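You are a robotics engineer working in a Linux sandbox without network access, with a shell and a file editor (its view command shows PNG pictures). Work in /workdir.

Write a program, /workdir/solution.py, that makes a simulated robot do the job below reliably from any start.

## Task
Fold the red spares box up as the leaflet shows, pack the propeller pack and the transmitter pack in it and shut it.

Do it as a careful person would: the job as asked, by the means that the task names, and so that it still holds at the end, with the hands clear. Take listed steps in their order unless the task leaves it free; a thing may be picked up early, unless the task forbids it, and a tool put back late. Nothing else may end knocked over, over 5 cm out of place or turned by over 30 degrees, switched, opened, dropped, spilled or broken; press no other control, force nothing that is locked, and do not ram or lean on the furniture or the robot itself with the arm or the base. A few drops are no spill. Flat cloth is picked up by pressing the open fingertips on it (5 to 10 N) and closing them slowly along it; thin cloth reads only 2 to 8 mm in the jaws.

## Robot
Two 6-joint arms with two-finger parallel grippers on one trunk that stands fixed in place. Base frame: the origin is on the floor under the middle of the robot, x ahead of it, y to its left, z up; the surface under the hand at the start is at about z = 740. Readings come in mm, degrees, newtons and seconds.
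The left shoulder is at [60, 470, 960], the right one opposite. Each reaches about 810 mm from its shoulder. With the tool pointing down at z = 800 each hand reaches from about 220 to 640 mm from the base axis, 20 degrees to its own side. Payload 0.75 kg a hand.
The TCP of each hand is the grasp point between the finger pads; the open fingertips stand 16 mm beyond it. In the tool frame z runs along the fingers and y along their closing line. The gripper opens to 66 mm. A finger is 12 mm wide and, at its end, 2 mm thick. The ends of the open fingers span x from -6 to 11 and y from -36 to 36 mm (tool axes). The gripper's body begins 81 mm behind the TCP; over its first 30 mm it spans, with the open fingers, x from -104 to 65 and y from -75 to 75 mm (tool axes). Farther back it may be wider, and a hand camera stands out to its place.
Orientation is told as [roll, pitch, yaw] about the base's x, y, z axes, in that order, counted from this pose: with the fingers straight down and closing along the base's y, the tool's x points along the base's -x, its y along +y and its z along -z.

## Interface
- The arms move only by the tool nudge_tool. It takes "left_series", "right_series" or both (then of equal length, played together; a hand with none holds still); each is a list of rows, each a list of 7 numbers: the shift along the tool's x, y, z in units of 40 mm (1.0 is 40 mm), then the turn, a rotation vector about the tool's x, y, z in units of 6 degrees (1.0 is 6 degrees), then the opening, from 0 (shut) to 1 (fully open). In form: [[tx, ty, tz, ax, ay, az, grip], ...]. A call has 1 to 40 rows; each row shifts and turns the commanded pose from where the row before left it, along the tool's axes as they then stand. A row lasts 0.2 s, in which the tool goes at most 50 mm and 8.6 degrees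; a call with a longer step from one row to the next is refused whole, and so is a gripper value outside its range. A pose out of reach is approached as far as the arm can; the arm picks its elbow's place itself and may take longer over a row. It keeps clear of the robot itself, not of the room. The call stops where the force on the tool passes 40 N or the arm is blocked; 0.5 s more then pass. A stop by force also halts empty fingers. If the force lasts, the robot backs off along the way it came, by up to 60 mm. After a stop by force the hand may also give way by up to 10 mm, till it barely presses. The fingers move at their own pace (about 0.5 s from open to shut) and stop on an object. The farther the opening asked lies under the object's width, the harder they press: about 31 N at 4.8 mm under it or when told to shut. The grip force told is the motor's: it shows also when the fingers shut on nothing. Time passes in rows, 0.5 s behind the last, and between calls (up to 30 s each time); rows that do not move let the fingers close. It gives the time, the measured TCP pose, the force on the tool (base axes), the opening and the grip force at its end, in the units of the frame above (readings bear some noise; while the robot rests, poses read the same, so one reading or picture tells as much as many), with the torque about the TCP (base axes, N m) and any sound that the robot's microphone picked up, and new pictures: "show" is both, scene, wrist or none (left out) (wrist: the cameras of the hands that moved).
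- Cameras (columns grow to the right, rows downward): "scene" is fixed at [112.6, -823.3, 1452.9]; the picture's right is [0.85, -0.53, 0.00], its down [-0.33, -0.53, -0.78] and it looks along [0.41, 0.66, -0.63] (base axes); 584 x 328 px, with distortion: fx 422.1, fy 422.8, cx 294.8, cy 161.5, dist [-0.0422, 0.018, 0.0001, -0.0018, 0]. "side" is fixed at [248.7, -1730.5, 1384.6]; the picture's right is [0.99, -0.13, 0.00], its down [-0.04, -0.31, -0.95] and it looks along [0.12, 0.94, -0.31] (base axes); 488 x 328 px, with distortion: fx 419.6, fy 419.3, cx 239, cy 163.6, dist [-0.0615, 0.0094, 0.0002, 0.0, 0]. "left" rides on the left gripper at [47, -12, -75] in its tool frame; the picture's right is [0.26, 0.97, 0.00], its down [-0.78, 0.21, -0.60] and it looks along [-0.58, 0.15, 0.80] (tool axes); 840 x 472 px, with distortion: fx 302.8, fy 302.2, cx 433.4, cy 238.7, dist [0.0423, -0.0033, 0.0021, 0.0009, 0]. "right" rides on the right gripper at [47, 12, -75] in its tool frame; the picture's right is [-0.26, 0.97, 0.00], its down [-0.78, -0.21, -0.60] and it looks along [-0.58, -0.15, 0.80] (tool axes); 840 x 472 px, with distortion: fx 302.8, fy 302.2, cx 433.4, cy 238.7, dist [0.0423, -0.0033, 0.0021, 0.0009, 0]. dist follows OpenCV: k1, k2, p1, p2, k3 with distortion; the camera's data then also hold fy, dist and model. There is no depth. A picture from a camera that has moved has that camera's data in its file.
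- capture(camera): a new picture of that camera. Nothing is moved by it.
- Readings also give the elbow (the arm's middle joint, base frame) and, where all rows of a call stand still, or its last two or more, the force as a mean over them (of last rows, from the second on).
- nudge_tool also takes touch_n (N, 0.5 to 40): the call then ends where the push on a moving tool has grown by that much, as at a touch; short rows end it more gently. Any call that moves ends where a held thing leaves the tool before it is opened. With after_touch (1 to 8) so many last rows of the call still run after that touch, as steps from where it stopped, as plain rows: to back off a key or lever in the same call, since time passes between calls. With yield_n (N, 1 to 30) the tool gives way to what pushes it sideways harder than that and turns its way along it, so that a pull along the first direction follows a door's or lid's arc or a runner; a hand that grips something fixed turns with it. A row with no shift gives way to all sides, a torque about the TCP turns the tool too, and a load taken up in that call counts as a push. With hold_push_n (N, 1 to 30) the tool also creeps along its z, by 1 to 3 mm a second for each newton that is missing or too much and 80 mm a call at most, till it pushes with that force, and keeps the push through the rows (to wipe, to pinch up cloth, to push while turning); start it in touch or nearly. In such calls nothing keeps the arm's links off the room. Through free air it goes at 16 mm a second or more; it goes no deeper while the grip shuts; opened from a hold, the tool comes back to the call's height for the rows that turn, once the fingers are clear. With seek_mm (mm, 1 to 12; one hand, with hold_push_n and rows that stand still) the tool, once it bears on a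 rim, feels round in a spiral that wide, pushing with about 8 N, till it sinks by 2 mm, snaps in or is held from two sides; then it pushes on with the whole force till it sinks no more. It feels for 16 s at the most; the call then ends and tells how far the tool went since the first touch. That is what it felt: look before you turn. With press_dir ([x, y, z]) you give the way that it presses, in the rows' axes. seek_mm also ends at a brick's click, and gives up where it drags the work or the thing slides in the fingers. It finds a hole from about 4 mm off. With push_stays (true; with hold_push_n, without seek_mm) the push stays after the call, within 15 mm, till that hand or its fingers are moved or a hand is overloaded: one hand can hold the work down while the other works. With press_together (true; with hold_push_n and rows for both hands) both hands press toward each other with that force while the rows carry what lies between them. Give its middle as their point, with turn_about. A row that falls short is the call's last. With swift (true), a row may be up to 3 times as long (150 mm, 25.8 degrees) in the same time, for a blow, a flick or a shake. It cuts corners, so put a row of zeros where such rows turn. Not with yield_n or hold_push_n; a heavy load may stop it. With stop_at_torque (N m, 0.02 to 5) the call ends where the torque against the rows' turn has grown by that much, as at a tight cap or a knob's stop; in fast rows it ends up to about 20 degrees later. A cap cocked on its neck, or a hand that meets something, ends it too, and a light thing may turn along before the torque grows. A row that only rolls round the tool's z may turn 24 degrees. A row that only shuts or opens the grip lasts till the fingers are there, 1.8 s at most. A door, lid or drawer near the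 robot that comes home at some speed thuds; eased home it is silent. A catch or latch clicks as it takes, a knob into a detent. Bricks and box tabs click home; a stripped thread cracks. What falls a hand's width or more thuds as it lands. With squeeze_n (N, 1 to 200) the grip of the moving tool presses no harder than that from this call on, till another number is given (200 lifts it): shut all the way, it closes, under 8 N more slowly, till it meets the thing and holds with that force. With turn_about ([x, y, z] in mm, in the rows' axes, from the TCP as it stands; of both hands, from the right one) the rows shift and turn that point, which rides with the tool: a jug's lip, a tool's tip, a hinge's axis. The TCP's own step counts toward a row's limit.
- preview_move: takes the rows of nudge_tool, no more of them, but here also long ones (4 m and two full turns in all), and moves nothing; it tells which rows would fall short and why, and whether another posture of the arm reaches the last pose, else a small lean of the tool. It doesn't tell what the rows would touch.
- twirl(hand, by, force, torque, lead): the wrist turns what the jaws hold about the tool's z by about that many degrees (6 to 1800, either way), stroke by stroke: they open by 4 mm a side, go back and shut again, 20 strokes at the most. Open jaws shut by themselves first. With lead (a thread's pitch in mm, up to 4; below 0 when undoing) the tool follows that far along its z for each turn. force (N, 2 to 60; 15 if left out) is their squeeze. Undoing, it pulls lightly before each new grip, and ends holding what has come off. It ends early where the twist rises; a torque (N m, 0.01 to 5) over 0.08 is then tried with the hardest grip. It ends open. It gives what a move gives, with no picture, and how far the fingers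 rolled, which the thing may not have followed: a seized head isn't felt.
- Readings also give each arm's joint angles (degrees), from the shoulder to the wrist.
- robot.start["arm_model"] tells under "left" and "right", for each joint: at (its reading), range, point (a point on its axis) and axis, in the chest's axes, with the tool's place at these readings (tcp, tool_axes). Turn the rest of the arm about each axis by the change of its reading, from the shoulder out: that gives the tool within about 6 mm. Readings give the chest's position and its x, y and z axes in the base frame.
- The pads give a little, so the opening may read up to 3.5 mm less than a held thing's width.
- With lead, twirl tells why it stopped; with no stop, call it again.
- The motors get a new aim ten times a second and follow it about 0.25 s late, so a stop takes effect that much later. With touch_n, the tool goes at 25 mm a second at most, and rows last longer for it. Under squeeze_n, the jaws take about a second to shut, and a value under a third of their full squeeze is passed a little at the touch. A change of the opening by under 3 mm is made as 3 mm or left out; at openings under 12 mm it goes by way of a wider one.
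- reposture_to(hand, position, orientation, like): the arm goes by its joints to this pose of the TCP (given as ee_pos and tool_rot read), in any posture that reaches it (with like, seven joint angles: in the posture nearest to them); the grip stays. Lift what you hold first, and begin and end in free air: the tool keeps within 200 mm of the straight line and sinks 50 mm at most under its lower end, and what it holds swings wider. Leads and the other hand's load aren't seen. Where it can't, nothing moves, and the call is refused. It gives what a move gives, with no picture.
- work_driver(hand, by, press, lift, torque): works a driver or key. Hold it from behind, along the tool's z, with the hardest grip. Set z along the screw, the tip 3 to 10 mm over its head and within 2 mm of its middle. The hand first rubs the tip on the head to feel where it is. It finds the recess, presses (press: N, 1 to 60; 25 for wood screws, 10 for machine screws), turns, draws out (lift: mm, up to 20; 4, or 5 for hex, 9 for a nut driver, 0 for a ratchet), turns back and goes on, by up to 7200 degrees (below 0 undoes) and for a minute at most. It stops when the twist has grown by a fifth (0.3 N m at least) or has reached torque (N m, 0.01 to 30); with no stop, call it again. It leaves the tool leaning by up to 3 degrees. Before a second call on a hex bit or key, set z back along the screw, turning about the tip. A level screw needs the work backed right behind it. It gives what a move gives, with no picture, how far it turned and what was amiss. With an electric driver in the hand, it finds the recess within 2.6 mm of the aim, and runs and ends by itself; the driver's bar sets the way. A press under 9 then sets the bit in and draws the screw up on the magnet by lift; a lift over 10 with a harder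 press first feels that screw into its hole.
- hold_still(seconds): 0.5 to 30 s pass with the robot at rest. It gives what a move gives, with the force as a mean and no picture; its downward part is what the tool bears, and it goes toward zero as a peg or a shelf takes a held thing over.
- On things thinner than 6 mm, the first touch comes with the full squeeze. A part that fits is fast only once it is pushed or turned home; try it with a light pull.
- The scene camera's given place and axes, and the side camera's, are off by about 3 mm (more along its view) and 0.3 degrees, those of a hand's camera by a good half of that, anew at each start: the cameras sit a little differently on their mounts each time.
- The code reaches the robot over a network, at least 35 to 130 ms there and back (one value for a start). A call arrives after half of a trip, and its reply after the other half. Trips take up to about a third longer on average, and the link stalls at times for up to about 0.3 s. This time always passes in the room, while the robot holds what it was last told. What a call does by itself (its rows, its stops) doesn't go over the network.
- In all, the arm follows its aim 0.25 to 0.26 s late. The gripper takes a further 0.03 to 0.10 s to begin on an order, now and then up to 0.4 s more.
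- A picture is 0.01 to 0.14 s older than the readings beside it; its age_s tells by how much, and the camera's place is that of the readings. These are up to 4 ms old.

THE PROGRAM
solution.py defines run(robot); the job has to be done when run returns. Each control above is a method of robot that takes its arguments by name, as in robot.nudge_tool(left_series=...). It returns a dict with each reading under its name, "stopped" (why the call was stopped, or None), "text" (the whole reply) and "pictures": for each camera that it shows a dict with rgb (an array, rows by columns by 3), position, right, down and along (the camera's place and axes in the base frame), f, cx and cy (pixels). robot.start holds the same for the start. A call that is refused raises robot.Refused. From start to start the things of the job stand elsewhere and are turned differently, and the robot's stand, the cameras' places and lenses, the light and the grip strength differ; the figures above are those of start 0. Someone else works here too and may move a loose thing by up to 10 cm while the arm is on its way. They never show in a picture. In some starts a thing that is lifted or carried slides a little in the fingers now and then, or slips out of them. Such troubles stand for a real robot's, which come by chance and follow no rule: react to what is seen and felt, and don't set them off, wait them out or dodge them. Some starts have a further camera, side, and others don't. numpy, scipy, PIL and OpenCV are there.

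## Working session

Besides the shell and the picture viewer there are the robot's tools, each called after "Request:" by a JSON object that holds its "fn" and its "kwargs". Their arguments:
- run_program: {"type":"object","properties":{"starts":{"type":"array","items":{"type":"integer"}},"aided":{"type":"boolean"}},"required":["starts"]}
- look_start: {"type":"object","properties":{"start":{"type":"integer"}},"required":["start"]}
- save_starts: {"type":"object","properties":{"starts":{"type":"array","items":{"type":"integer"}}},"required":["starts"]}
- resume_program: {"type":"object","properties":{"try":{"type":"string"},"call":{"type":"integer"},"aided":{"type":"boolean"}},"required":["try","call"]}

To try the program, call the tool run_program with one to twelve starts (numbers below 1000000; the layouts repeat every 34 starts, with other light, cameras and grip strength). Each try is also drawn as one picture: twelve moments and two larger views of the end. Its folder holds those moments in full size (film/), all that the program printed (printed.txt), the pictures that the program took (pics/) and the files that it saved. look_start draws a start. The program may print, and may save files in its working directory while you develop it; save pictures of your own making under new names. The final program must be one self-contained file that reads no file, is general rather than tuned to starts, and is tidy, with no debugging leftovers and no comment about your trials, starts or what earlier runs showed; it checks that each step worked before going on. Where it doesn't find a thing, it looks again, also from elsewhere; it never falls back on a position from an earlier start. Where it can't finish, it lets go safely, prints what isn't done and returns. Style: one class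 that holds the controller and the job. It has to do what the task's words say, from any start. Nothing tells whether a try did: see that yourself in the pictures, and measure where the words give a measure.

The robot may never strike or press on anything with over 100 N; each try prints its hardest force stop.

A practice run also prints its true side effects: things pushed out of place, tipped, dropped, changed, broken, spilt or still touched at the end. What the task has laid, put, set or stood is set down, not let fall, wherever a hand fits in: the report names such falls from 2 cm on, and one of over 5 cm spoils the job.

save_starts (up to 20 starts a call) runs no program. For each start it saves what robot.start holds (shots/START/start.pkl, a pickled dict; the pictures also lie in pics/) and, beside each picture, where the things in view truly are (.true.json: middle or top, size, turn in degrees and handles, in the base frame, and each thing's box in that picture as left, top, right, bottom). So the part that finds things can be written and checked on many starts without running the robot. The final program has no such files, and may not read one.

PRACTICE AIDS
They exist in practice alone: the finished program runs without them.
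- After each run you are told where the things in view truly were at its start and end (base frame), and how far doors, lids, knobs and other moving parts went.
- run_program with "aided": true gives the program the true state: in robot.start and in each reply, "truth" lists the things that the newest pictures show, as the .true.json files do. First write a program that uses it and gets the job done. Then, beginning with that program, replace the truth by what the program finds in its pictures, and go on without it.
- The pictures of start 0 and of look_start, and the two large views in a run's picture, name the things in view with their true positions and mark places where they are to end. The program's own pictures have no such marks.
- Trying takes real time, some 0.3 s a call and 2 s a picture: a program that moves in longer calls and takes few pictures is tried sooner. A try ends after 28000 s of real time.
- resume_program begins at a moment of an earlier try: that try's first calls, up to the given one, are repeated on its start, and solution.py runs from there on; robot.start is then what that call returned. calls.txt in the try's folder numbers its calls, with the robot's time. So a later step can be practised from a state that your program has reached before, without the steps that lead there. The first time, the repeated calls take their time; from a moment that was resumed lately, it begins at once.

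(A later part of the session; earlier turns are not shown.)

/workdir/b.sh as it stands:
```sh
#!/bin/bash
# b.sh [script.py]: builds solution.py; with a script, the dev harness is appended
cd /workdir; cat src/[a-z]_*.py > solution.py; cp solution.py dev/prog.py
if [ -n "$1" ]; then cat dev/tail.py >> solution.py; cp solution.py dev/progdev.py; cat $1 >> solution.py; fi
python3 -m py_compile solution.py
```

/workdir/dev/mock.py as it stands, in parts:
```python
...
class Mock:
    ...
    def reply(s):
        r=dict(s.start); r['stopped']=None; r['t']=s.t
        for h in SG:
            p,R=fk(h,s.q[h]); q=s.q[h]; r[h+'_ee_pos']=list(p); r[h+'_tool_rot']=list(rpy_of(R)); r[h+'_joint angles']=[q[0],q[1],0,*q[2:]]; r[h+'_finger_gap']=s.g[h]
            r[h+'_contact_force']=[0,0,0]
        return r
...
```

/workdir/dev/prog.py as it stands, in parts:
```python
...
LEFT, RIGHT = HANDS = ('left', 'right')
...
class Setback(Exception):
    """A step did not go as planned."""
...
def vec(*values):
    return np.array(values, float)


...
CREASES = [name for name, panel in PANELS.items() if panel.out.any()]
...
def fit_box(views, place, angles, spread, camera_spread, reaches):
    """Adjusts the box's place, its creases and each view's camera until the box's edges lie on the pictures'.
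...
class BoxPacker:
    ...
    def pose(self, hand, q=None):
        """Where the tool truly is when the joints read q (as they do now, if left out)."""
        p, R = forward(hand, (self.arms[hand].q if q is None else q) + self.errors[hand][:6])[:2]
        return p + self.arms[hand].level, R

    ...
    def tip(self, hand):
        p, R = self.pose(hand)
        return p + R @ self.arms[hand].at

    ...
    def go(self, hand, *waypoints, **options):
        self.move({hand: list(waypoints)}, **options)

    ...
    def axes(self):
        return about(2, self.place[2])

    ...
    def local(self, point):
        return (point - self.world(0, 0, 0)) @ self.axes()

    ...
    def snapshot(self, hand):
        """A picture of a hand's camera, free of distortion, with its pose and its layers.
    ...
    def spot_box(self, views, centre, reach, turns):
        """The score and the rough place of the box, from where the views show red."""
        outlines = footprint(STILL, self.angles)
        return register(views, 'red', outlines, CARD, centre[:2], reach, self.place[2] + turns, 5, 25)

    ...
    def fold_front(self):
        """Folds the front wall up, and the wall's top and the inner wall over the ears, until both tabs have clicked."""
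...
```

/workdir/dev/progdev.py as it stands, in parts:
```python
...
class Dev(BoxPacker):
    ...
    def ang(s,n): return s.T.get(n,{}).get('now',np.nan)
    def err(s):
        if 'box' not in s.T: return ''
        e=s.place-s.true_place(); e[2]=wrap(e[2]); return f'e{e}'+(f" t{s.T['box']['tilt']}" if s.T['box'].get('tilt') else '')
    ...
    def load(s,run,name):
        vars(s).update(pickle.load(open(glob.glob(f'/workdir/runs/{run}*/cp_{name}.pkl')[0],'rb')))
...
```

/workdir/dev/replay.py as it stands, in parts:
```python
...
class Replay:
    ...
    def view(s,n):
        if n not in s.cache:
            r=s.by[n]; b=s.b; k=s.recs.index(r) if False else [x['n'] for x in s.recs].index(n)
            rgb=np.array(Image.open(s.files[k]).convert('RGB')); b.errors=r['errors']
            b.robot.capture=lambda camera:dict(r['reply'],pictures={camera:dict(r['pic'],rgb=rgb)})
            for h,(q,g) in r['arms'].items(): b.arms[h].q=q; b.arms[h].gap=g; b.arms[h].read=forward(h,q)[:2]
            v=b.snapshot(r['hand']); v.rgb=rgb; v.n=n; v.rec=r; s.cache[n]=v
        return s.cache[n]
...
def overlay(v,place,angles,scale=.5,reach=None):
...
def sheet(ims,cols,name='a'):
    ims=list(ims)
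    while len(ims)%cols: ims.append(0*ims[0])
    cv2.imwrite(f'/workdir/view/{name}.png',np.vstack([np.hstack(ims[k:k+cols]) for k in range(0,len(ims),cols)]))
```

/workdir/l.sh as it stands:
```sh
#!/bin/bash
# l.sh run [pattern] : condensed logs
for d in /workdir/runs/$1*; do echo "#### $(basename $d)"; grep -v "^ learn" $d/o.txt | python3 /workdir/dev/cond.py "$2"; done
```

```bash
cd /workdir && cat runs/060_start32/o.txt | cut -c1-150 | head -20; ./l.sh 060_start3 2>/dev/null | head -12 | cut -c1-900
```

```text
 learn 22 l None 38/50 [-0.1  1.7 -2.9  1.3  3.1 -4.2  0.  -1.1 -0.9] e[-9.9 -1.  -0.1]
 learn 24 l None 107/173 [-0.1  1.7 -2.9  1.3  3.1 -4.2  0.  -1.1 -0.9] e[-9.9 -1.  -0.1]
 learn 26 l False 87/115 [-0.1  1.7 -2.9  1.3  3.1 -4.2  0.  -1.1 -0.9] e[-9.9 -1.  -0.1]
 learn 28 l None 95/146 [-0.1  1.7 -2.9  1.3  3.1 -4.2  0.  -1.1 -0.9] e[-9.9 -1.  -0.1]
 learn 30 l None 4/44 [-0.1  1.7 -2.9  1.3  3.1 -4.2  0.  -1.1 -0.9] e[-9.9 -1.  -0.1]
 learn 32 l None 64/74 [-0.1  1.7 -2.9  1.3  3.1 -4.2  0.  -1.1 -0.9] e[-9.9 -1.  -0.1]
Setback in "find the blank": the left camera does not show the blank as expected
   jump 36 left ['whole', 'persist', 'let_go', 'go_home']
   jump 37 right ['whole', 'persist', 'let_go', 'go_home']
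   jump 38 left ['persist', 'survey', 'find_box', 'go_home']
   jump 39 right ['persist', 'survey', 'find_box', 'go_home']
 learn 60 l None 38/49 [-0.2  1.6 -2.7  1.3  3.1 -4.5  0.2 -1.1 -0.9] e[-10.   -0.2  -0.3]
 learn 62 l None 107/170 [-0.2  1.6 -2.7  1.3  3.1 -4.5  0.2 -1.1 -0.9] e[-10.   -0.2  -0.3]
 learn 64 l False 86/114 [-0.2  1.6 -2.7  1.3  3.1 -4.5  0.2 -1.1 -0.9] e[-10.   -0.2  -0.3]
 learn 66 l None 96/147 [-0.2  1.6 -2.7  1.3  3.1 -4.5  0.2 -1.1 -0.9] e[-10.   -0.2  -0.3]
 learn 68 l None 4/44 [-0.2  1.6 -2.7  1.3  3.1 -4.5  0.2 -1.1 -0.9] e[-10.   -0.2  -0.3]
 learn 70 l None 61/72 [-0.2  1.6 -2.7  1.3  3.1 -4.5  0.2 -1.1 -0.9] e[-10.   -0.2  -0.3]
Setback in "find the blank": the left camera does not show the blank as expected
   jump 74 left ['whole', 'persist', 'let_go', 'go_home']
   jump 75 right ['whole', 'persist', 'let_go', 'go_home']
#### 060_start3
0@34 p | t
1@81 p | p | t | t | t
2@160 . |  e[6.5, 4.0, 0.6] |  e[6.1, 3.8, -0.1] |  e[6.9, 2.9, 0.5]
3@218  e[6.9, 2.0, 0.8] |  e[7.4, 2.2, 0.7] | p0.8 | fs12 e[7.2, 3.2, -0.2] | fs49 e[7.1, 2.0, 0.7] | fs90 ffe-25 fbe-25 e[6.6, 2.8, -0.3]
4@298  e[6.2, 2.6, -0.3] |  e[7.0, 3.5, -0.1] |  e[7.4, 3.4, 0.6] |  e[6.9, 2.9, 0.8] | p0.6 | ns12 | ns49 e[6.3, 2.5, 0.3] | ns89 nfe-19 nbe-19 e[7.2, 3.3, 0.2]
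5@349  e[7.1, 3.4, 0.2] | . |  e[6.1, 2.7, 0.6] | nbe-19 fbe-25 e[6.4, 2.8, 0.5] | nbe86 fbe85 e[6.3, 2.2, 0.1]
6@393  e[6.4, 2.2, 0.1] | . | nfe-19 ffe-25 e[8.1, 1.9, 0.7] | nfe86 ffe85 e[8.2, 0.7, 0.5]
end . | fbe=85/78 e[6.4, 1.7, 0.8] | fbe=85/78 e[8.0, 1.1, 0.5] | p1.7 | iw12 ffe=86/81 fbe=85/78 e[7.9, 1.1, 0.9] | fw52 wt=11/34 iw=91/70 fbe=85/78 e[6.2, 1.5, 0.5] | fw=52/41 wt=99/34 iw=105/70 fbe=85/78 e[5.8, 10.1, 0.8] | fw13 wt=91/26 iw=-3/70 fbe=85/78 e[6.2, 0.8, 0.4] | wt=91/26 iw=-3/70 fbe=85/78 e[6.4, 1.6, 0.5] | wt=91/26 iw=-3/70 fbe=85/78 e[6.1, 2.0, 0.9] | wt=91/26 iw=-3/70 fbe=85/78 | . | wt=91/26 iw=-3/70 fbe=85/78 e[6.1, 1.9, 1.1] | wt=91/26 iw=-3/70 fbe=85/78 | fw=13/18 wt=91/26 iw=-3/69 fbe=85/78 e[6.7, 1.4, 0.8] | fw18 wt=91/26 iw=1/69 e[6.7, 0.7, 0.6] | fw18 wt=-3/26 iw=95/69 fbe=85/78 e[6.4, 1.2, 0.6] | fw17 wt=-3/26 iw=96/69 fbe=85/78 e[6.1, 0.5, 0.5] | fw17 wt=-3/26 iw=95/69 fbe=85/78 | fw17 wt=-3/26 iw=97/69 fbe=85/78 e[6.8, 0.4, 0.5] | Setback in "fold and lock the front wall": the front wall does not lock | jump 691 left whole persist let_go go_home | jump 692 
#### 060_start31
0@34 p | t
1@81 p | p | t | t | t
```

```bash
cd /workdir && for s in 0 1 2 4 11 13 20 22 25 31; do echo "## $s"; grep -v "^ learn" runs/060_start$s/o.txt | python3 dev/cond.py | sed -E 's/ e\[[^]]*\]//g; s/\| +\|/|/g; s/(f|n)be=[0-9]+\/[0-9]+//g' | grep -v "^[01]@" | cut -c1-330; done
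```

```text
## 0
2@158 . | . | . | . | .
3@215 . | . | p0.1 | fs11 | fs50 | fs92 ffe-34 fbe-34
4@279 . | . | . | p0.4 | ns12 | ns49 | ns89 nfe-22 nbe-22
5@330 . | . | . | nbe-22 fbe-34 | nbe87 fbe85
6@374 . | . | nfe-22 ffe-34 | nfe86 ffe85
end . |  | . | ! 403 Fl -9.6 21.7 28.9 pinch tip_up go | ! STOP 404 stopped in row 2 (left hand): the force on the tool passed its limit at 40 N (the readings are from after the  fold_front pinch pinch go mo | Setback in "fold and lock the front wall": stopped in row 2 (left hand): the force on the tool passed its limit at 40 N 
## 1
2@176 . | . | 
3@234  | . | p0.7 | fs10 | fs48 | fs89 ffe-23 fbe-23
4@312 . |  | . | p0.8 | ns11 | ns47 | ns89 nfe-24 nbe-24
5@363 . | . | nbe-24 fbe-23 | nbe85 fbe86
6@407 . | nfe-24 ffe-23 | nfe85 ffe84
end  |   | . |   | ! 443 Fl -8.9 21.9 29.5 pinch tip_up go | ! STOP 444 stopped in row 1 (left hand): the force on the tool passed its limit at 41 N (the readings are from after the  fold_front pinch pinch go mo | Setback in "fold and lock the front wall": stopped in row 1 (left hand): the force on the tool passed its limit at 4
## 2
2@148  |  | 
3@207 . | . | p1.4 | fs12 | fs51 | fs90 ffe-23 fbe-23
4@312 . | . | . | . | p1.7 | ns9 | ! STOP 266 stopped in row 2 (right hand): the force on the tool passed its limit at 40 N (the readings are from after the fold_side pinch pinch go mov | Setback in "fold the near side": stopped in row 2 (right hand): the force on the tool passed its limit at 40 N (the readings are from after th
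5@356 . | . | nbe-26 fbe-23 | nbe86 fbe86
6@400 . | . | nfe-26 ffe-23 | nfe86 ffe85
end . |  | . | p1.8 | . | ! 445 Fl -5.7 14.3 29.9 pinch tip_up go | p1.7 | iw6  |  | . | iw=0/6  | ! 480 Fl -9.4 20.2 25.6 pinch tip_up go | p1.6 | iw=7/12  | fw52 wt=11/33 iw=92/72  | fw13 wt=8/32 iw=94/71  | wt=8/32 iw=94/71  | wt=8/32 iw=94/71  ffe86 | fw16 wt=7/32 iw=93/71  ffe86 | fw15 wt=13/32 iw=89/71  | fw13 wt=11/32 iw=
## 4
2@146 . | 
3@204 . | . | p2.3 | fs13 | fs50 | fs88 ffe-18 fbe-18
4@282 . | . | . | . | ! 245 Fr -13.9  -8.4  29.5 pinch tip_up go | p1.1 | ns13 | ns49 | ns91 nfe-29 nbe-29
5@333 . | . | . | nbe-29 fbe-18 | nbe85 fbe85
6@377 . | . | nfe-29 ffe-18 | nfe86 ffe85
end . | . | . | p1.3 | iw12 | fw=57/52 wt=6/33 iw=95/72 | fw=48/41 wt=99/33 iw=108/72 | fw13 wt=1/27 iw=96/72 | . | wt=1/27 iw=96/71 | . | . | fw18 wt=3/27 iw=96/71 | fw16 wt=12/28 iw=100/71 | fw16 wt=5/28 iw=94/71 | fw16 wt=11/28 iw=97/71 | fw16 wt=6/28 iw=93/71 | Setback in "fold and lock the front wall": the front wall does n
## 11
2@153  |  | 
3@210 . | . | p2.1 | fs14 | fs50 | fs87 ffe-14 fbe-14
4@273 . | . | . | p0.9 | ns13 | ns47 | ns87 nfe-17 nbe-16
5@331 . | . | . | nbe-16 fbe-14 | nbe85 fbe85
6@375 . | . | nfe-16 ffe-13 | nfe85 ffe86
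end . | nbe80  | . | ! 405 Fl -6.8 16.9 27.7 pinch tip_up go | ! STOP 406 stopped in row 2 (left hand): the force on the tool passed its limit at 42 N (the readings are from after the  fold_front pinch pinch go mo | Setback in "fold and lock the front wall": stopped in row 2 (left hand): the force on the tool passed its limit at
## 13
2@105 . | .
3@164 . | . | p1.3 | fs13 | fs51 | fs88 ffe-18 fbe-18
4@243 . | . | . | . | p0.5 | ns12 | ns48 | ns90 nfe-27 nbe-27
5@287 . | . | nbe-27 fbe-18 | nbe87 fbe86
6@331 . | . | nfe-27 ffe-18 | nfe83 ffe86
end . | . | . | ! 361 Fl -11.1  21.4  28.4 pinch tip_up go | ! STOP 362 stopped in row 2 (left hand): the force on the tool passed its limit at 40 N (the readings are from after the  fold_front pinch pinch go mo | Setback in "fold and lock the front wall": stopped in row 2 (left hand): the force on the tool passed its limit at 4
## 20
2@148 . | ! 85 left hand out of reach row 4 (row 4: the arm would meet the robots body; short by 4.0 mm and 1.0 degrees) | . | . | .
3@205 . | . | p0.6 | fs12 | fs48 | fs86 ffe-12 fbe-12
4@279 . | . | . | ! STOP 233 stopped in row 2 (right hand): the force on the tool passed its limit at 45 N (the readings are from after the fold_side pinch pinch go mov | Setback in "fold the near side": stopped in row 2 (right hand): the force on the tool passed its limit at 45 N (the readings are from after the stop); | jump 2
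5@323 . | . | nbe-23 fbe-12 | nbe86 fbe86
6@367 . | . | nfe-23 ffe-12 | nfe85 ffe84
end . |   | . | ! 396 Fl -9.6 23.  29.1 pinch tip_up go | ! STOP 397 stopped in row 2 (left hand): the force on the tool passed its limit at 43 N (the readings are from after the  fold_front pinch pinch go mo | Setback in "fold and lock the front wall": stopped in row 2 (left hand): the force on the tool passed its limit at 43 N
## 22
2@139 . | . | .
3@197 . | . | p-0.1 | fs13 | fs51 | fs90 ffe-24 fbe-24
4@275 . | . | . | . | p0.7 | ns12 | ns49 | ns89 nfe-22 nbe-22
5@319 . | . | nbe-22 fbe-24 | nbe86 fbe86
6@363 . | . | nfe-22 ffe-24 | nfe86 ffe85
end . | . | . | ! 392 Fl -9.4 20.4 29.3 pinch tip_up go | ! STOP 393 stopped in row 2 (left hand): the force on the tool passed its limit at 46 N (the readings are from after the  fold_front pinch pinch go mo | Setback in "fold and lock the front wall": stopped in row 2 (left hand): the force on the tool passed its limit at 46 N
## 25
2@153 . | . | . | .
3@211 . | p1.3 | fs14 | fs51 | fs92 ffe-33 fbe-33
4@358 . |  | ! STOP 254 stopped in row 2 (right hand): the force on the tool passed its limit at 44 N (the readings are from after the fold_side pinch pinch go mov | Setback in "fold the near side": stopped in row 2 (right hand): the force on the tool passed its limit at 44 N (the readings are from after the stop); | jump 258 le
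5@402  | nbe-40 fbe-32 | nbe87 fbe86
6@446 . | . | nfe-40 ffe-32 | nfe86 ffe85
end . | . | . | p1.0 | iw=8/13 | fw52 wt=12/33 iw=92/72 | fw13 wt=3/26 iw=92/72 | wt=3/26 iw=92/72 | . | fw16 wt=6/26 iw=89/72 | fw=20/15 wt=-3/26 iw=97/71 | . | fw15 wt=-3/26 iw=97/71 | fw=29/15 wt=98/26 iw=114/71 | fw=18/13 wt=-2/28 iw=96/70 | Setback in "fold and lock the front wall": the front wall does not lock | jump 682 l
## 31
2@244 . | . | . | . | . | . | . | . | . | . | .
3@303 . | . | p1.8 | fs11 | fs49 | fs93 ffe-37 fbe-37
4@367 . | . | . | p1.4 | ns13 | ns48 | ns89 nfe-24 nbe-24
5@411 . | . | nbe-24 fbe-37 | nbe85 fbe86
6@455 . | . | nfe-24 ffe-37 | nfe86 ffe85
end . |  | . | ! STOP 484 stopped in row 7 (left hand): the force on the tool passed its limit at 40 N (the readings are from after the  pinch pinch tip_up go move | Setback in "fold and lock the front wall": stopped in row 7 (left hand): the force on the tool passed its limit at 40 N (the readings are from after t | jump 488 le
```

```bash
cd /workdir && awk '/^== 6/{f=1} f' runs/060_start3/o.txt | head -12 | cut -c1-200;  awk '/^== 6/{f=1} f' runs/055_start7/o.txt | head -12 | cut -c1-200; grep -c click runs/060*/o.txt; cat dev/replay.py
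```

```text
== 6 at call 393 t=881.3 cpu=82
 see 397 r  155/160 [372.6  19.7 183.9] e[5.6 1.7 0.9] 
 see 404 r  145/159 [338.4 -51.3 184.8] e[6.4 1.7 0.8] fbe=85/78
 see 410 l  288/311 [340.  -51.9 184.5] e[8.  1.1 0.5] fw=3/0 wt=-3/0 iw=-0/-0 fbe=85/78
 pinch 423 level 1.7
 see 427 l  302/327 [341.9 -65.9 183.9] e[7.9 1.1 0.9] fw=3/-0 wt=-2/1 iw=9/12 ffe=86/81 fbe=85/78
 see 450 l  262/298 [339.2 -49.5 184.5] e[6.2 1.5 0.5] fw=56/52 wt=11/34 iw=91/70 fbe=85/78
 see 473 l  211/329 [346.8 -63.9 184.8] e[ 5.8 10.1  0.8] fw=52/41 wt=99/34 iw=105/70 fbe=85/78
 see 496 l  314/382 [ 354.2 -111.2  185.4] e[6.2 0.8 0.4] fw=13/13 wt=91/26 iw=-3/70 fbe=85/78
 see 500 r  138/162 [ 354.4 -110.4  185.5] e[6.4 1.6 0.5] wt=91/26 iw=-3/70 fbe=85/78
 see 507 r  143/160 [359.1 -51.  185.9] e[6.1 2.  0.9] wt=91/26 iw=-3/70 fbe=85/78
 see 521 r  136/151 [358.  -50.8 185.9] e[5.  1.2 0.9] wt=91/26 iw=-3/70 fbe=85/78
== 6 at call 379 t=853.8 cpu=74
 see 383 r  163/164 [375.6 -17.3 537.4] e[1.6 0.7 0.4] fw=6/0 wt=-4/1 iw=-4/-0
 see 390 r  162/164 [372.3 -80.4 538.5] e[1.3 0.6 0.5] fw=5/0 wt=-4/1 iw=-4/-0
 see 396 l  328/338 [371.5 -80.5 538.6] e[0.5 0.5 0.6] fw=2/0 wt=2/1 iw=-4/-0
   ! 404 left hand out of reach row 16 (row 16: joint 2 at its end (1 is at the shoulder); short by 4.0 mm and 3.0 degrees)
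 pinch 405 level 0.9
   jump 406 left ['fold_front', 'look', 'view_from', 'travel']
 see 410 l  306/315 [360.1 -64.3 539.7] e[ 0.1 -0.3  0.7] fw=3/0 wt=-2/4 iw=1/-1
 pinch 419 level 1.2
   jump 420 left ['fold_front', 'look', 'view_from', 'travel']
 see 424 l  315/328 [354.9 -62.6 540.7] e[-0.1  0.4  0.7] fw=3/-0 wt=-3/7 iw=8/4
   ! 440 heard click, click
runs/060_start0/o.txt:0
runs/060_start1/o.txt:0
runs/060_start11/o.txt:0
runs/060_start13/o.txt:0
runs/060_start2/o.txt:0
runs/060_start20/o.txt:0
runs/060_start22/o.txt:0
runs/060_start25/o.txt:0
runs/060_start3/o.txt:0
runs/060_start31/o.txt:0
runs/060_start32/o.txt:0
runs/060_start4/o.txt:0
"""offline replay of saved views: from replay import *; R=Replay('052')"""
import sys,glob,pickle,importlib,copy
sys.path.insert(0,'/workdir/dev')
from progdev import *
from PIL import Image
class Fake:
    Refused=KeyError
    def __init__(s,start): s.start=start
class Replay:
    def __init__(s,run,cls=BoxPacker):
        s.dir=sorted(glob.glob(f'/workdir/runs/{run}*'))[0]; s.recs=pickle.load(open(s.dir+'/views.pkl','rb')); s.by={r['n']:r for r in s.recs}
        s.files=sorted(glob.glob(s.dir+'/pics/*.png')); s.files=[f for f in s.files if not f.split('/')[-1].startswith('000_')][-len(s.recs):]
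        s.b=cls(Fake(pickle.load(open('/workdir/shots/0/start.pkl','rb')))); s.cache={}
    def view(s,n):
        if n not in s.cache:
            r=s.by[n]; b=s.b; k=s.recs.index(r) if False else [x['n'] for x in s.recs].index(n)
            rgb=np.array(Image.open(s.files[k]).convert('RGB')); b.errors=r['errors']
            b.robot.capture=lambda camera:dict(r['reply'],pictures={camera:dict(r['pic'],rgb=rgb)})
            for h,(q,g) in r['arms'].items(): b.arms[h].q=q; b.arms[h].gap=g; b.arms[h].read=forward(h,q)[:2]
            v=b.snapshot(r['hand']); v.rgb=rgb; v.n=n; v.rec=r; s.cache[n]=v
        return s.cache[n]
    def truth(s,n):
        T=s.by[n]['T']; b=T['box']; return vec(*b['centre'][:2],b['yaw']),{c:T.get(c,{}).get('now',0.) for c in CREASES}
    def tracks(s): return [(r['n'],*r['track']) for r in s.recs if 'track' in r]
def overlay(v,place,angles,scale=.5,reach=None):
    pic=v.rec['pic']; K=np.array([[v.focal[0],0,v.centre[0]],[0,v.focal[1],v.centre[1]],[0,0,1]])
    im=cv2.undistort(v.rgb[...,::-1].copy(),K,np.array(pic['dist'],float)); im[v.clear==0]//=2
    fr=panel_frames(place,angles); P=edge_points(fr); px,d=pixels_of(v,P); vis=draw_box(v,fr,px)[1]>d-6
    for p in px[vis&(d>40)]: cv2.circle(im,tuple(np.int32(np.clip(p,-99,9999))),1,(255,255,0),-1)
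    if reach:
        ids,nm,tg,good=match_edges(v,fr,reach)
        for i,t,g in zip(ids,tg,good): cv2.line(im,tuple(np.int32(px[i])),tuple(np.int32(t)),(0,255,0) if g else (0,255,255),2)
    cv2.putText(im,str(v.n),(5,460),0,1,(255,255,255),2)
    return cv2.resize(im,None,fx=scale,fy=scale,interpolation=cv2.INTER_AREA)
def sheet(ims,cols,name='a'):
    ims=list(ims)
    while len(ims)%cols: ims.append(0*ims[0])
    cv2.imwrite(f'/workdir/view/{name}.png',np.vstack([np.hstack(ims[k:k+cols]) for k in range(0,len(ims),cols)]))
```

```bash
cd /workdir && cat > /tmp/f1.py <<'E'
def script(s):
    s.load('060_start3','6')
    ro=s.roll_over; sg=s.set_gap; go=s.go
    def log(tag):
        R=s.pose(LEFT)[1]; z=s.axes().T@R[:,2]
        print(f"  {s.n} {tag} tip{s.local(s.tip(LEFT))+vec(0,81.5,0)} lean{np.degrees(np.arctan2(z[1],-z[2])):.0f} g{s.arms[LEFT].gap:.1f}/{s.reply['left_grip_force']:.0f} F{s.arms[LEFT].force@s.axes()} fw{s.ang('front wall'):.0f} wt{s.ang('wall top'):.0f} iw{s.ang('inner wall'):.0f} ears {s.ang('far front ear'):.0f},{s.ang('near front ear'):.0f} q1={s.arms[LEFT].q[1]:.0f}",s.err(),s.T['box'].get('tilt',''))
    def roll(path):
        for w in path: ro([w]); log(str(w))
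    def gap(*a,**k): sg(*a,**k); log('gap')
    def go2(h,*w,**k):
        go(h,*w,**k)
        if k.get('twist')==2: log('lean')
    s.roll_over=roll; s.set_gap=gap; s.go=go2
    cf=s.clamp_front
    def stop(): cf(); s.snapshot(LEFT); raise Setback('end')
    s.clamp_front=stop
    s.fold_front()
E
./b.sh /tmp/f1.py
```

```text
(no output)
```

Request:
{"fn": "resume_program", "kwargs": {"try": "runs/060_start3", "call": 393, "aided": true}}

```text
start 3: the program ran to its end; ended at 1005 s after 64 calls; force stops 0; side effects: kit box front is still touched; kit box inner is still touched; picture: runs/061_start3/film.png
truly, at the start (base frame, mm): red spares box middle [403.0, -62.0, 741.0], turned 159.0 degrees; propeller pack middle [376.0, 247.0, 749.0], turned -141.0 degrees; red spares box inside top [402.0, -64.0, 743.0], turned 159.0 degrees; transmitter pack middle [662.0, 207.0, 749.0], turned -172.0 degrees; red spares box back wall middle [364.0, -162.0, 741.0], turned to -0.0 degrees (shut 90.0, open 0.0); red spares box right back ear middle [259.0, -121.0, 741.0], turned to 0.0 degrees (shut 90.0, open 0.0); red spares box right side middle [298.0, -21.0, 741.0], turned to 0.0 degrees (shut 90.0, open 0.0); red spares box lid middle [327.0, -257.0, 741.0], turned to 0.0 degrees (shut 90.0, open 0.0); red spares box right lid wing middle [231.0, -223.0, 741.0], turned to 0.0 degrees (shut 90.0, open 0.0); red spares box front wall middle [442.0, 38.0, 741.0], turned to -0.0 degrees (shut 90.0, open 0.0); red spares box left back ear middle [468.0, -202.0, 741.0], turned to 0.0 degrees (shut 90.0, open 0.0); red spares box left side middle [507.0, -103.0, 741.0], turned to 0.0 degrees (shut 90.0, open 0.0); red spares box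 right front ear middle [337.0, 79.0, 741.0], turned to -0.0 degrees (shut 90.0, open 0.0); red spares box wall top middle [452.0, 65.0, 741.0], turned to -0.0 degrees (shut 90.0, open 0.0); red spares box left lid wing middle [420.0, -297.0, 741.0], turned to 0.0 degrees (shut 90.0, open 0.0); red spares box inner wall middle [463.0, 91.0, 741.0], turned to -0.0 degrees (shut 90.0, open 0.0)
truly, at the end (base frame, mm): red spares box middle [332.0, -73.0, 741.0], turned -177.0 degrees; propeller pack middle [379.0, 288.0, 749.0], turned 179.0 degrees; red spares box inside top [332.0, -75.0, 743.0], turned -177.0 degrees; transmitter pack middle [519.0, 288.0, 749.0], turned 180.0 degrees; red spares box inner wall middle [329.0, -6.0, 778.0], turned to 133.8 degrees (shut 90.0, open 0.0); red spares box front wall middle [328.0, 9.0, 767.0], turned to 89.7 degrees (shut 90.0, open 0.0); red spares box wall top middle [328.0, 8.0, 796.0], turned to 14.2 degrees (shut 90.0, open 0.0); red spares box left front ear middle [386.0, 8.0, 768.0], turned to 89.6 degrees (shut 90.0, open 0.0); red spares box right front ear middle [271.0, 3.0, 768.0], turned to 89.6 degrees (shut 90.0, open 0.0); red spares box left side middle [419.0, -69.0, 767.0], turned to 89.0 degrees (shut 90.0, open 0.0); red spares box right side middle [245.0, -77.0, 767.0], turned to 88.9 degrees (shut 90.0, open 0.0); red spares box lid middle [341.0, -282.0, 741.0], turned to -0.0 degrees (shut 90.0, open 0.0); red spares box back wall middle [337.0, -180.0, 741.0], turned to 0.0 degrees (shut 90.0, open 0.0); red spares box left back ear middle [395.0, -156.0, 767.0], turned to 75.2 degrees (shut 90.0, open 0.0); red spares box right back ear middle [276.0, -162.0, 767.0], turned to 74.2 degrees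 (shut 90.0, open 0.0); red spares box left lid wing middle [443.0, -281.0, 742.0], turned to 0.1 degrees (shut 90.0, open 0.0)
truly, parts that move: red spares box back wall turns from 90 (shut) to 0 (open) degrees: -0 at the start, -0.3 to 0.7 on the way, 0 at the end; red spares box right back ear turns from 90 (shut) to 0 (open) degrees: 0 at the start, -37.9 to 149 on the way, 74.2 at the end; red spares box right side turns from 90 (shut) to 0 (open) degrees: 0 at the start, 0 to 149.1 on the way, 88.9 at the end; red spares box lid turns from 90 (shut) to 0 (open) degrees: 0 at the start, -0.3 to 0.4 on the way, -0 at the end; red spares box right lid wing turns from 90 (shut) to 0 (open) degrees: 0 at the start, 0 to 0.3 on the way, 0.3 at the end; red spares box front wall turns from 90 (shut) to 0 (open) degrees: -0 at the start, -0.2 to 90.5 on the way, 89.7 at the end; red spares box left back ear turns from 90 (shut) to 0 (open) degrees: 0 at the start, -49.7 to 148.9 on the way, 75.2 at the end; red spares box left side turns from 90 (shut) to 0 (open) degrees: 0 at the start, 0 to 152.2 on the way, 89 at the end
```

```bash
cd /workdir && cut -c1-200 runs/061*/o.txt; awk '/^== 6/{f=1} f' runs/055_start17/o.txt | head -12 | cut -c1-200; sed -n '428,442p' runs/055_start7/calls.txt | cut -c1-150
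```

```text
 see 397 r  157/162 [372.5  20.  183.9] e[5.5 2.  0.9] 
 see 404 r  136/161 [341.3 -46.5 183.8] e[6.3 2.5 0.8] nbe=85/74 fbe=85/75
 see 411 r  135/160 [335.4 -60.1 184. ] e[6.4 1.9 1. ] nbe=85/74 fbe=85/75
 see 417 l  290/315 [336.9 -61.6 183.7] e[7.9 0.4 0.7] fw=3/0 wt=-3/0 iw=-0/-0 nbe=85/74 fbe=85/75
   ! 429 Fl [-8.4 20.9 27.2] ['tip_up', 'go2', 'go']
 pinch 430 level 1.5
 see 434 l  311/327 [338.6 -73.5 183.3] e[8.6 0.5 0.3] fw=4/-0 wt=-2/1 iw=6/11 nbe=85/74 fbe=85/75
  442 (-106, 3, 42, 0, 0, 0) tip[  -0.3 -105.6    3.4] lean42 g0.0/21 F[ 4.2 -3.8  2.5] fw0 wt1 iw11 ears 84,86 q1=33 e[ 7.6 -0.5  0.3] 0
  443 (-98, 17, 43, 0, 0, 0) tip[   0.6 -101.2   14.2] lean42 g0.0/22 F[ 2.  -7.5 -4.3] fw0 wt4 iw18 ears 84,86 q1=31 e[ 7.6 -0.5  0.3] 0
  444 (-80, 34, 45, 0, 1, 1) tip[ -2.6 -81.7  35.1] lean45 g0.0/21 F[ 0.5 -7.6 -1.7] fw0 wt14 iw40 ears 84,86 q1=30 e[6.6 2.5 1.3] 0
  445 (-61, 50, 45, 0, 1, 1) tip[ -0.5 -62.2  48.5] lean45 g0.0/21 F[ 0.2 -4.3  0.4] fw18 wt12 iw42 ears 84,86 q1=29 e[6.6 2.5 1.3] 0
  446 (-42, 70, 45, 0, 1, 1) tip[ -0.4 -42.3  69.2] lean45 g0.0/21 F[ 0.7 -3.7 -4.5] fw42 wt10 iw36 ears 85,86 q1=27 e[6.6 2.5 1.3] 0
  447 (-22, 86, 42, 0, 1, 0) tip[ -0.8 -22.8  84.8] lean42 g0.0/21 F[-0.4 -2.4 -4.1] fw59 wt8 iw33 ears 86,87 q1=26 e[6.6 2.5 1.3] 0
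  448 (0, 94, 36, 0, 1, 0) tip[-0.7  0.2 95.4] lean36 g0.0/21 F[ 4.  -7.8  1.8] fw72 wt8 iw33 ears 88,88 q1=27 e[6.6 2.5 1.3] 0
  449 (18, 88, 30, 20, 1, -1) tip[-0.5 18.8 89.7] lean30 g20.0/0 F[ 3.9 -8.1  3.7] fw86 wt8 iw34 ears 89,89 q1=31 e[6.6 2.5 1.3] 0
  450 (29, 77, 24, 44, 1, -2) tip[-0.8 31.4 81. ] lean25 g44.4/1 F[ 5.  -7.   4.5] fw90 wt12 iw42 ears 90,90 q1=34 e[6.6 2.5 1.3] 0
  451 (33, 66, 18, 46, 0, -3) tip[-0.9 34.9 68. ] lean18 g44.8/1 F[ 3.2 -6.5  5.4] fw90 wt14 iw63 ears 90,90 q1=37 e[6.6 2.5 1.3] 0
  453 (35, 56, 12, 44, 0, -4) tip[-0.7 34.  54.2] lean12 g44.4/1 F[ 3.5 -8.1  4.7] fw90 wt13 iw88 ears 90,90 q1=41 e[6.6 2.5 1.3] 0
  454 (36, 46, 6, 41, 0, -4) tip[-0.3 35.5 44.7] lean6 g41.2/0 F[  4.8 -10.1   5.1] fw90 wt12 iw103 ears 90,90 q1=46 e[6.6 2.5 1.3] 0
  455 (35, 34, 0, 39, 0, -4) tip[ 0.1 34.8 31.2] lean-0 g38.4/0 F[  5.6 -10.6   3.1] fw88 wt10 iw122 ears 90,90 q1=51 e[6.6 2.5 1.3] 0
  456 (31, 23, -3, 35, 0, -4) tip[ 0.3 30.1 19.3] lean-3 g35.2/1 F[  5.9 -13.2   2.3] fw89 wt8 iw132 ears 90,90 q1=54 e[ 6.6 -0.5  1.3] 0
   ! STOP 457 stopped in row 1 (left hand): the held thing left the tool; the commanded pose is now the measured one ['roll', 'roll_over', 'go2', 'go', 'move']
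SETBACK 457 stopped in row 1 (left hand): the held thing left the tool; the commanded pose is now the measured one
== 6 at call 375 t=861.5 cpu=77
 see 379 r  156/158 [375.6 -22.5 542.2] e[ 0.6 -2.5  0.2] fw=3/0 wt=-4/1 iw=-1/-0
 see 386 r  159/160 [374.5 -80.3 541. ] e[-0.5 -3.3 -0. ] fw=4/0 wt=-4/1 iw=-4/-0
 see 392 l  326/338 [373.9 -79.2 540.9] e[-1.1 -2.2 -0.1] fw=2/0 wt=-2/1 iw=-1/-0
 pinch 401 level 0.3
   jump 402 left ['fold_front', 'look', 'view_from', 'travel']
 see 406 l  298/311 [359.2 -57.6 542.3] e[-0.8 -2.6  0.3] fw=3/-0 wt=-3/4 iw=3/-1
   ! 414 left hand out of reach row 16 (row 16: joint 2 at its end (1 is at the shoulder); short by 4.0 mm and 3.0 degrees)
 pinch 415 level -0.0
   jump 416 left ['fold_front', 'look', 'view_from', 'travel']
 see 420 l  327/335 [358.7 -60.4 542.9] e[-0.3 -1.4 -0.1] fw=4/-0 wt=-2/11 iw=6/-1
 pinch 429 level 0.3
428 965.2 s nudge_tool
429 967.8 s nudge_tool
430 972.1 s nudge_tool
431 973.8 s nudge_tool
432 981.2 s nudge_tool
433 985.0 s nudge_tool
434 988.7 s nudge_tool
435 990.1 s nudge_tool
436 991.5 s nudge_tool
437 992.9 s nudge_tool
438 994.6 s nudge_tool
439 996.4 s nudge_tool
440 998.2 s nudge_tool
441 999.8 s nudge_tool
442 1002.1 s nudge_tool
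```

```bash
cd /workdir && cat > /tmp/r7.py <<'E'
from replay import *
R=Replay('060_start32'); ims=[]
for n in (18,20,22,24,26,28,30,32):
    if n not in R.by: continue
    v=R.view(n); b=R.b; b.place=v.rec['place']; b.angles=v.rec['angles']
    sc,place=b.spot_box([v],b.place,130,np.arange(-21,22,3))
    fit=fit_box([v],place,b.angles,np.zeros(3+len(CREASES)),(40,5),(28,20,12,6,4,4))
    print(n,sc,place,fit.agree.sum(),len(fit.agree),np.sqrt(np.linalg.inv(fit.certainty).diagonal()))
    ims.append(overlay(v,place,b.angles,.45,4))
sheet(ims,3)
E
PYTHONPATH=dev python3 /tmp/r7.py; grep -h "^ learn" runs/060_start{0,1,2,3,4,11,13,20,22,25,31}/o.txt | awk '{print $2,$3,$4,$5}' | tr '\n' ';'
```

```text
22 l None 63/63;24 l None 94/153;30 r None 93/195;122 l None 90/129;134 l None 101/141;18 l None 109/215;79 l None 97/133;22 l None 61/71;32 r None 56/64;145 r None 82/120;Traceback (most recent call last):
  File "/tmp/r7.py", line 1, in <module>
    from replay import *
  File "/workdir/dev/replay.py", line 4, in <module>
    from progdev import *
  File "/workdir/dev/progdev.py", line 10, in <module>
    import cv2
ModuleNotFoundError: No module named 'cv2'
```

View /workdir/view/a.png

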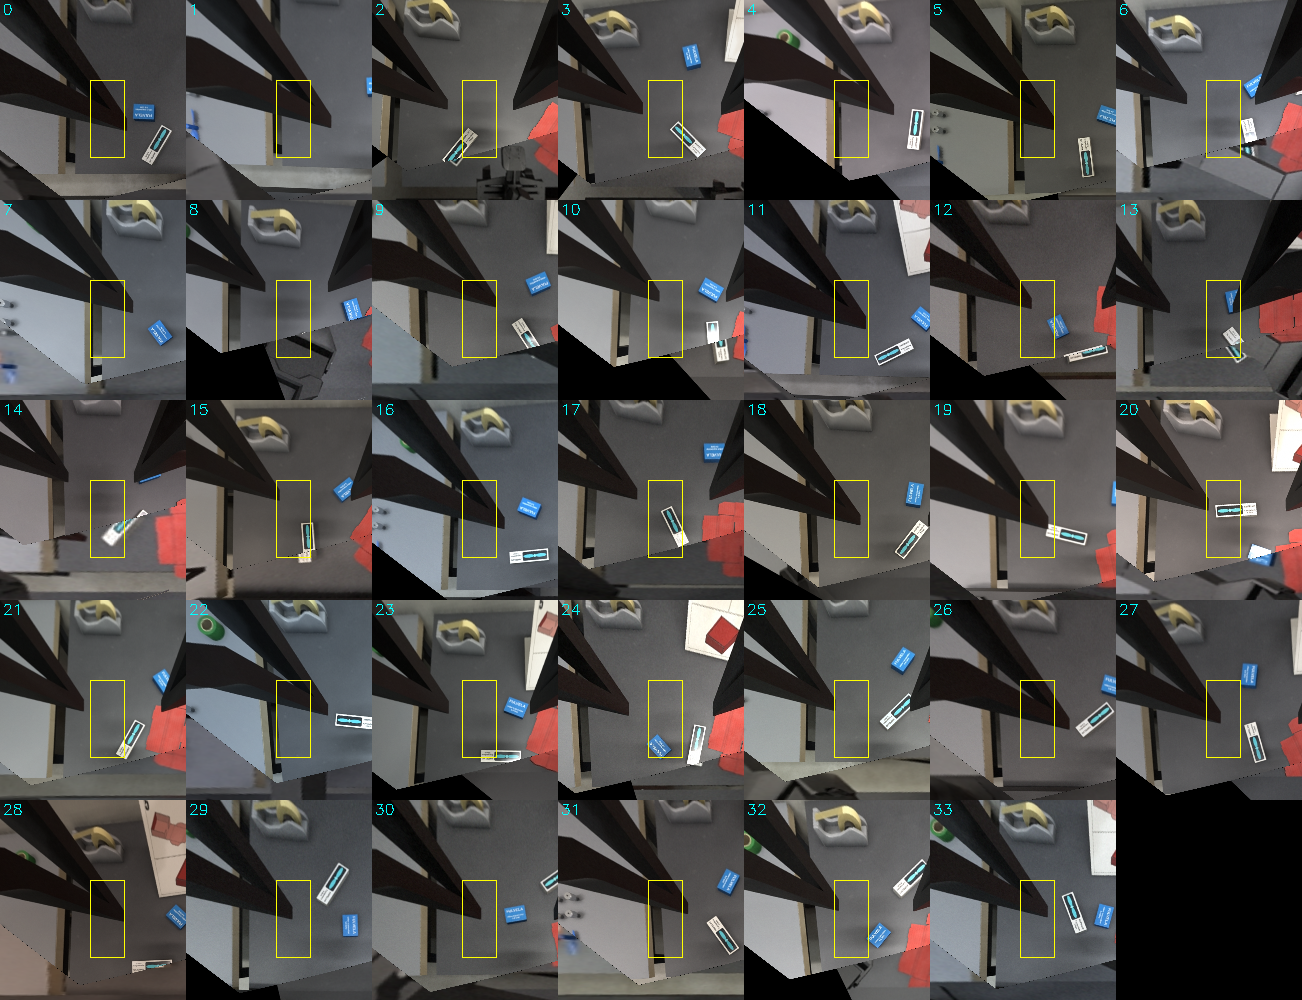

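```bash
cd /workdir && sed -i '1i import sys; sys.path.insert(0,"/workdir/dev")' /tmp/r7.py && python3 /tmp/r7.py
```

```text
18 0.43983385 [280. -55. 168.] 112 125 [3.2 3.3 2.  0.4 0.6 0.2]
20 0.47028324 [281.2  -7.2 174.1] 108 110 [3.1 2.  0.9 0.2 0.6 0.1]
22 0.1645917 [290.1 -82.  160.9] 38 50 [12.5  9.1  8.9  2.3  3.3  0.9]
24 0.45741996 [270.1 -42.  163.9] 107 173 [2.4 3.4 2.5 0.5 0.6 0.2]
26 0.34659407 [265.1 -57.  163.9] 87 115 [5.3 2.6 4.4 0.6 0.8 0.5]
28 0.41583985 [265.1 -47.  163.9] 95 146 [4.4 7.7 1.3 1.4 1.  0.2]
30 0.12774596 [300.1 -97.  184.9] 4 44 [20.9 22.4 30.1  4.3  4.5  3.8]
32 0.30673292 [295.1 -67.  175.9] 64 74 [5.5 5.  2.1 1.  1.3 0.7]
```

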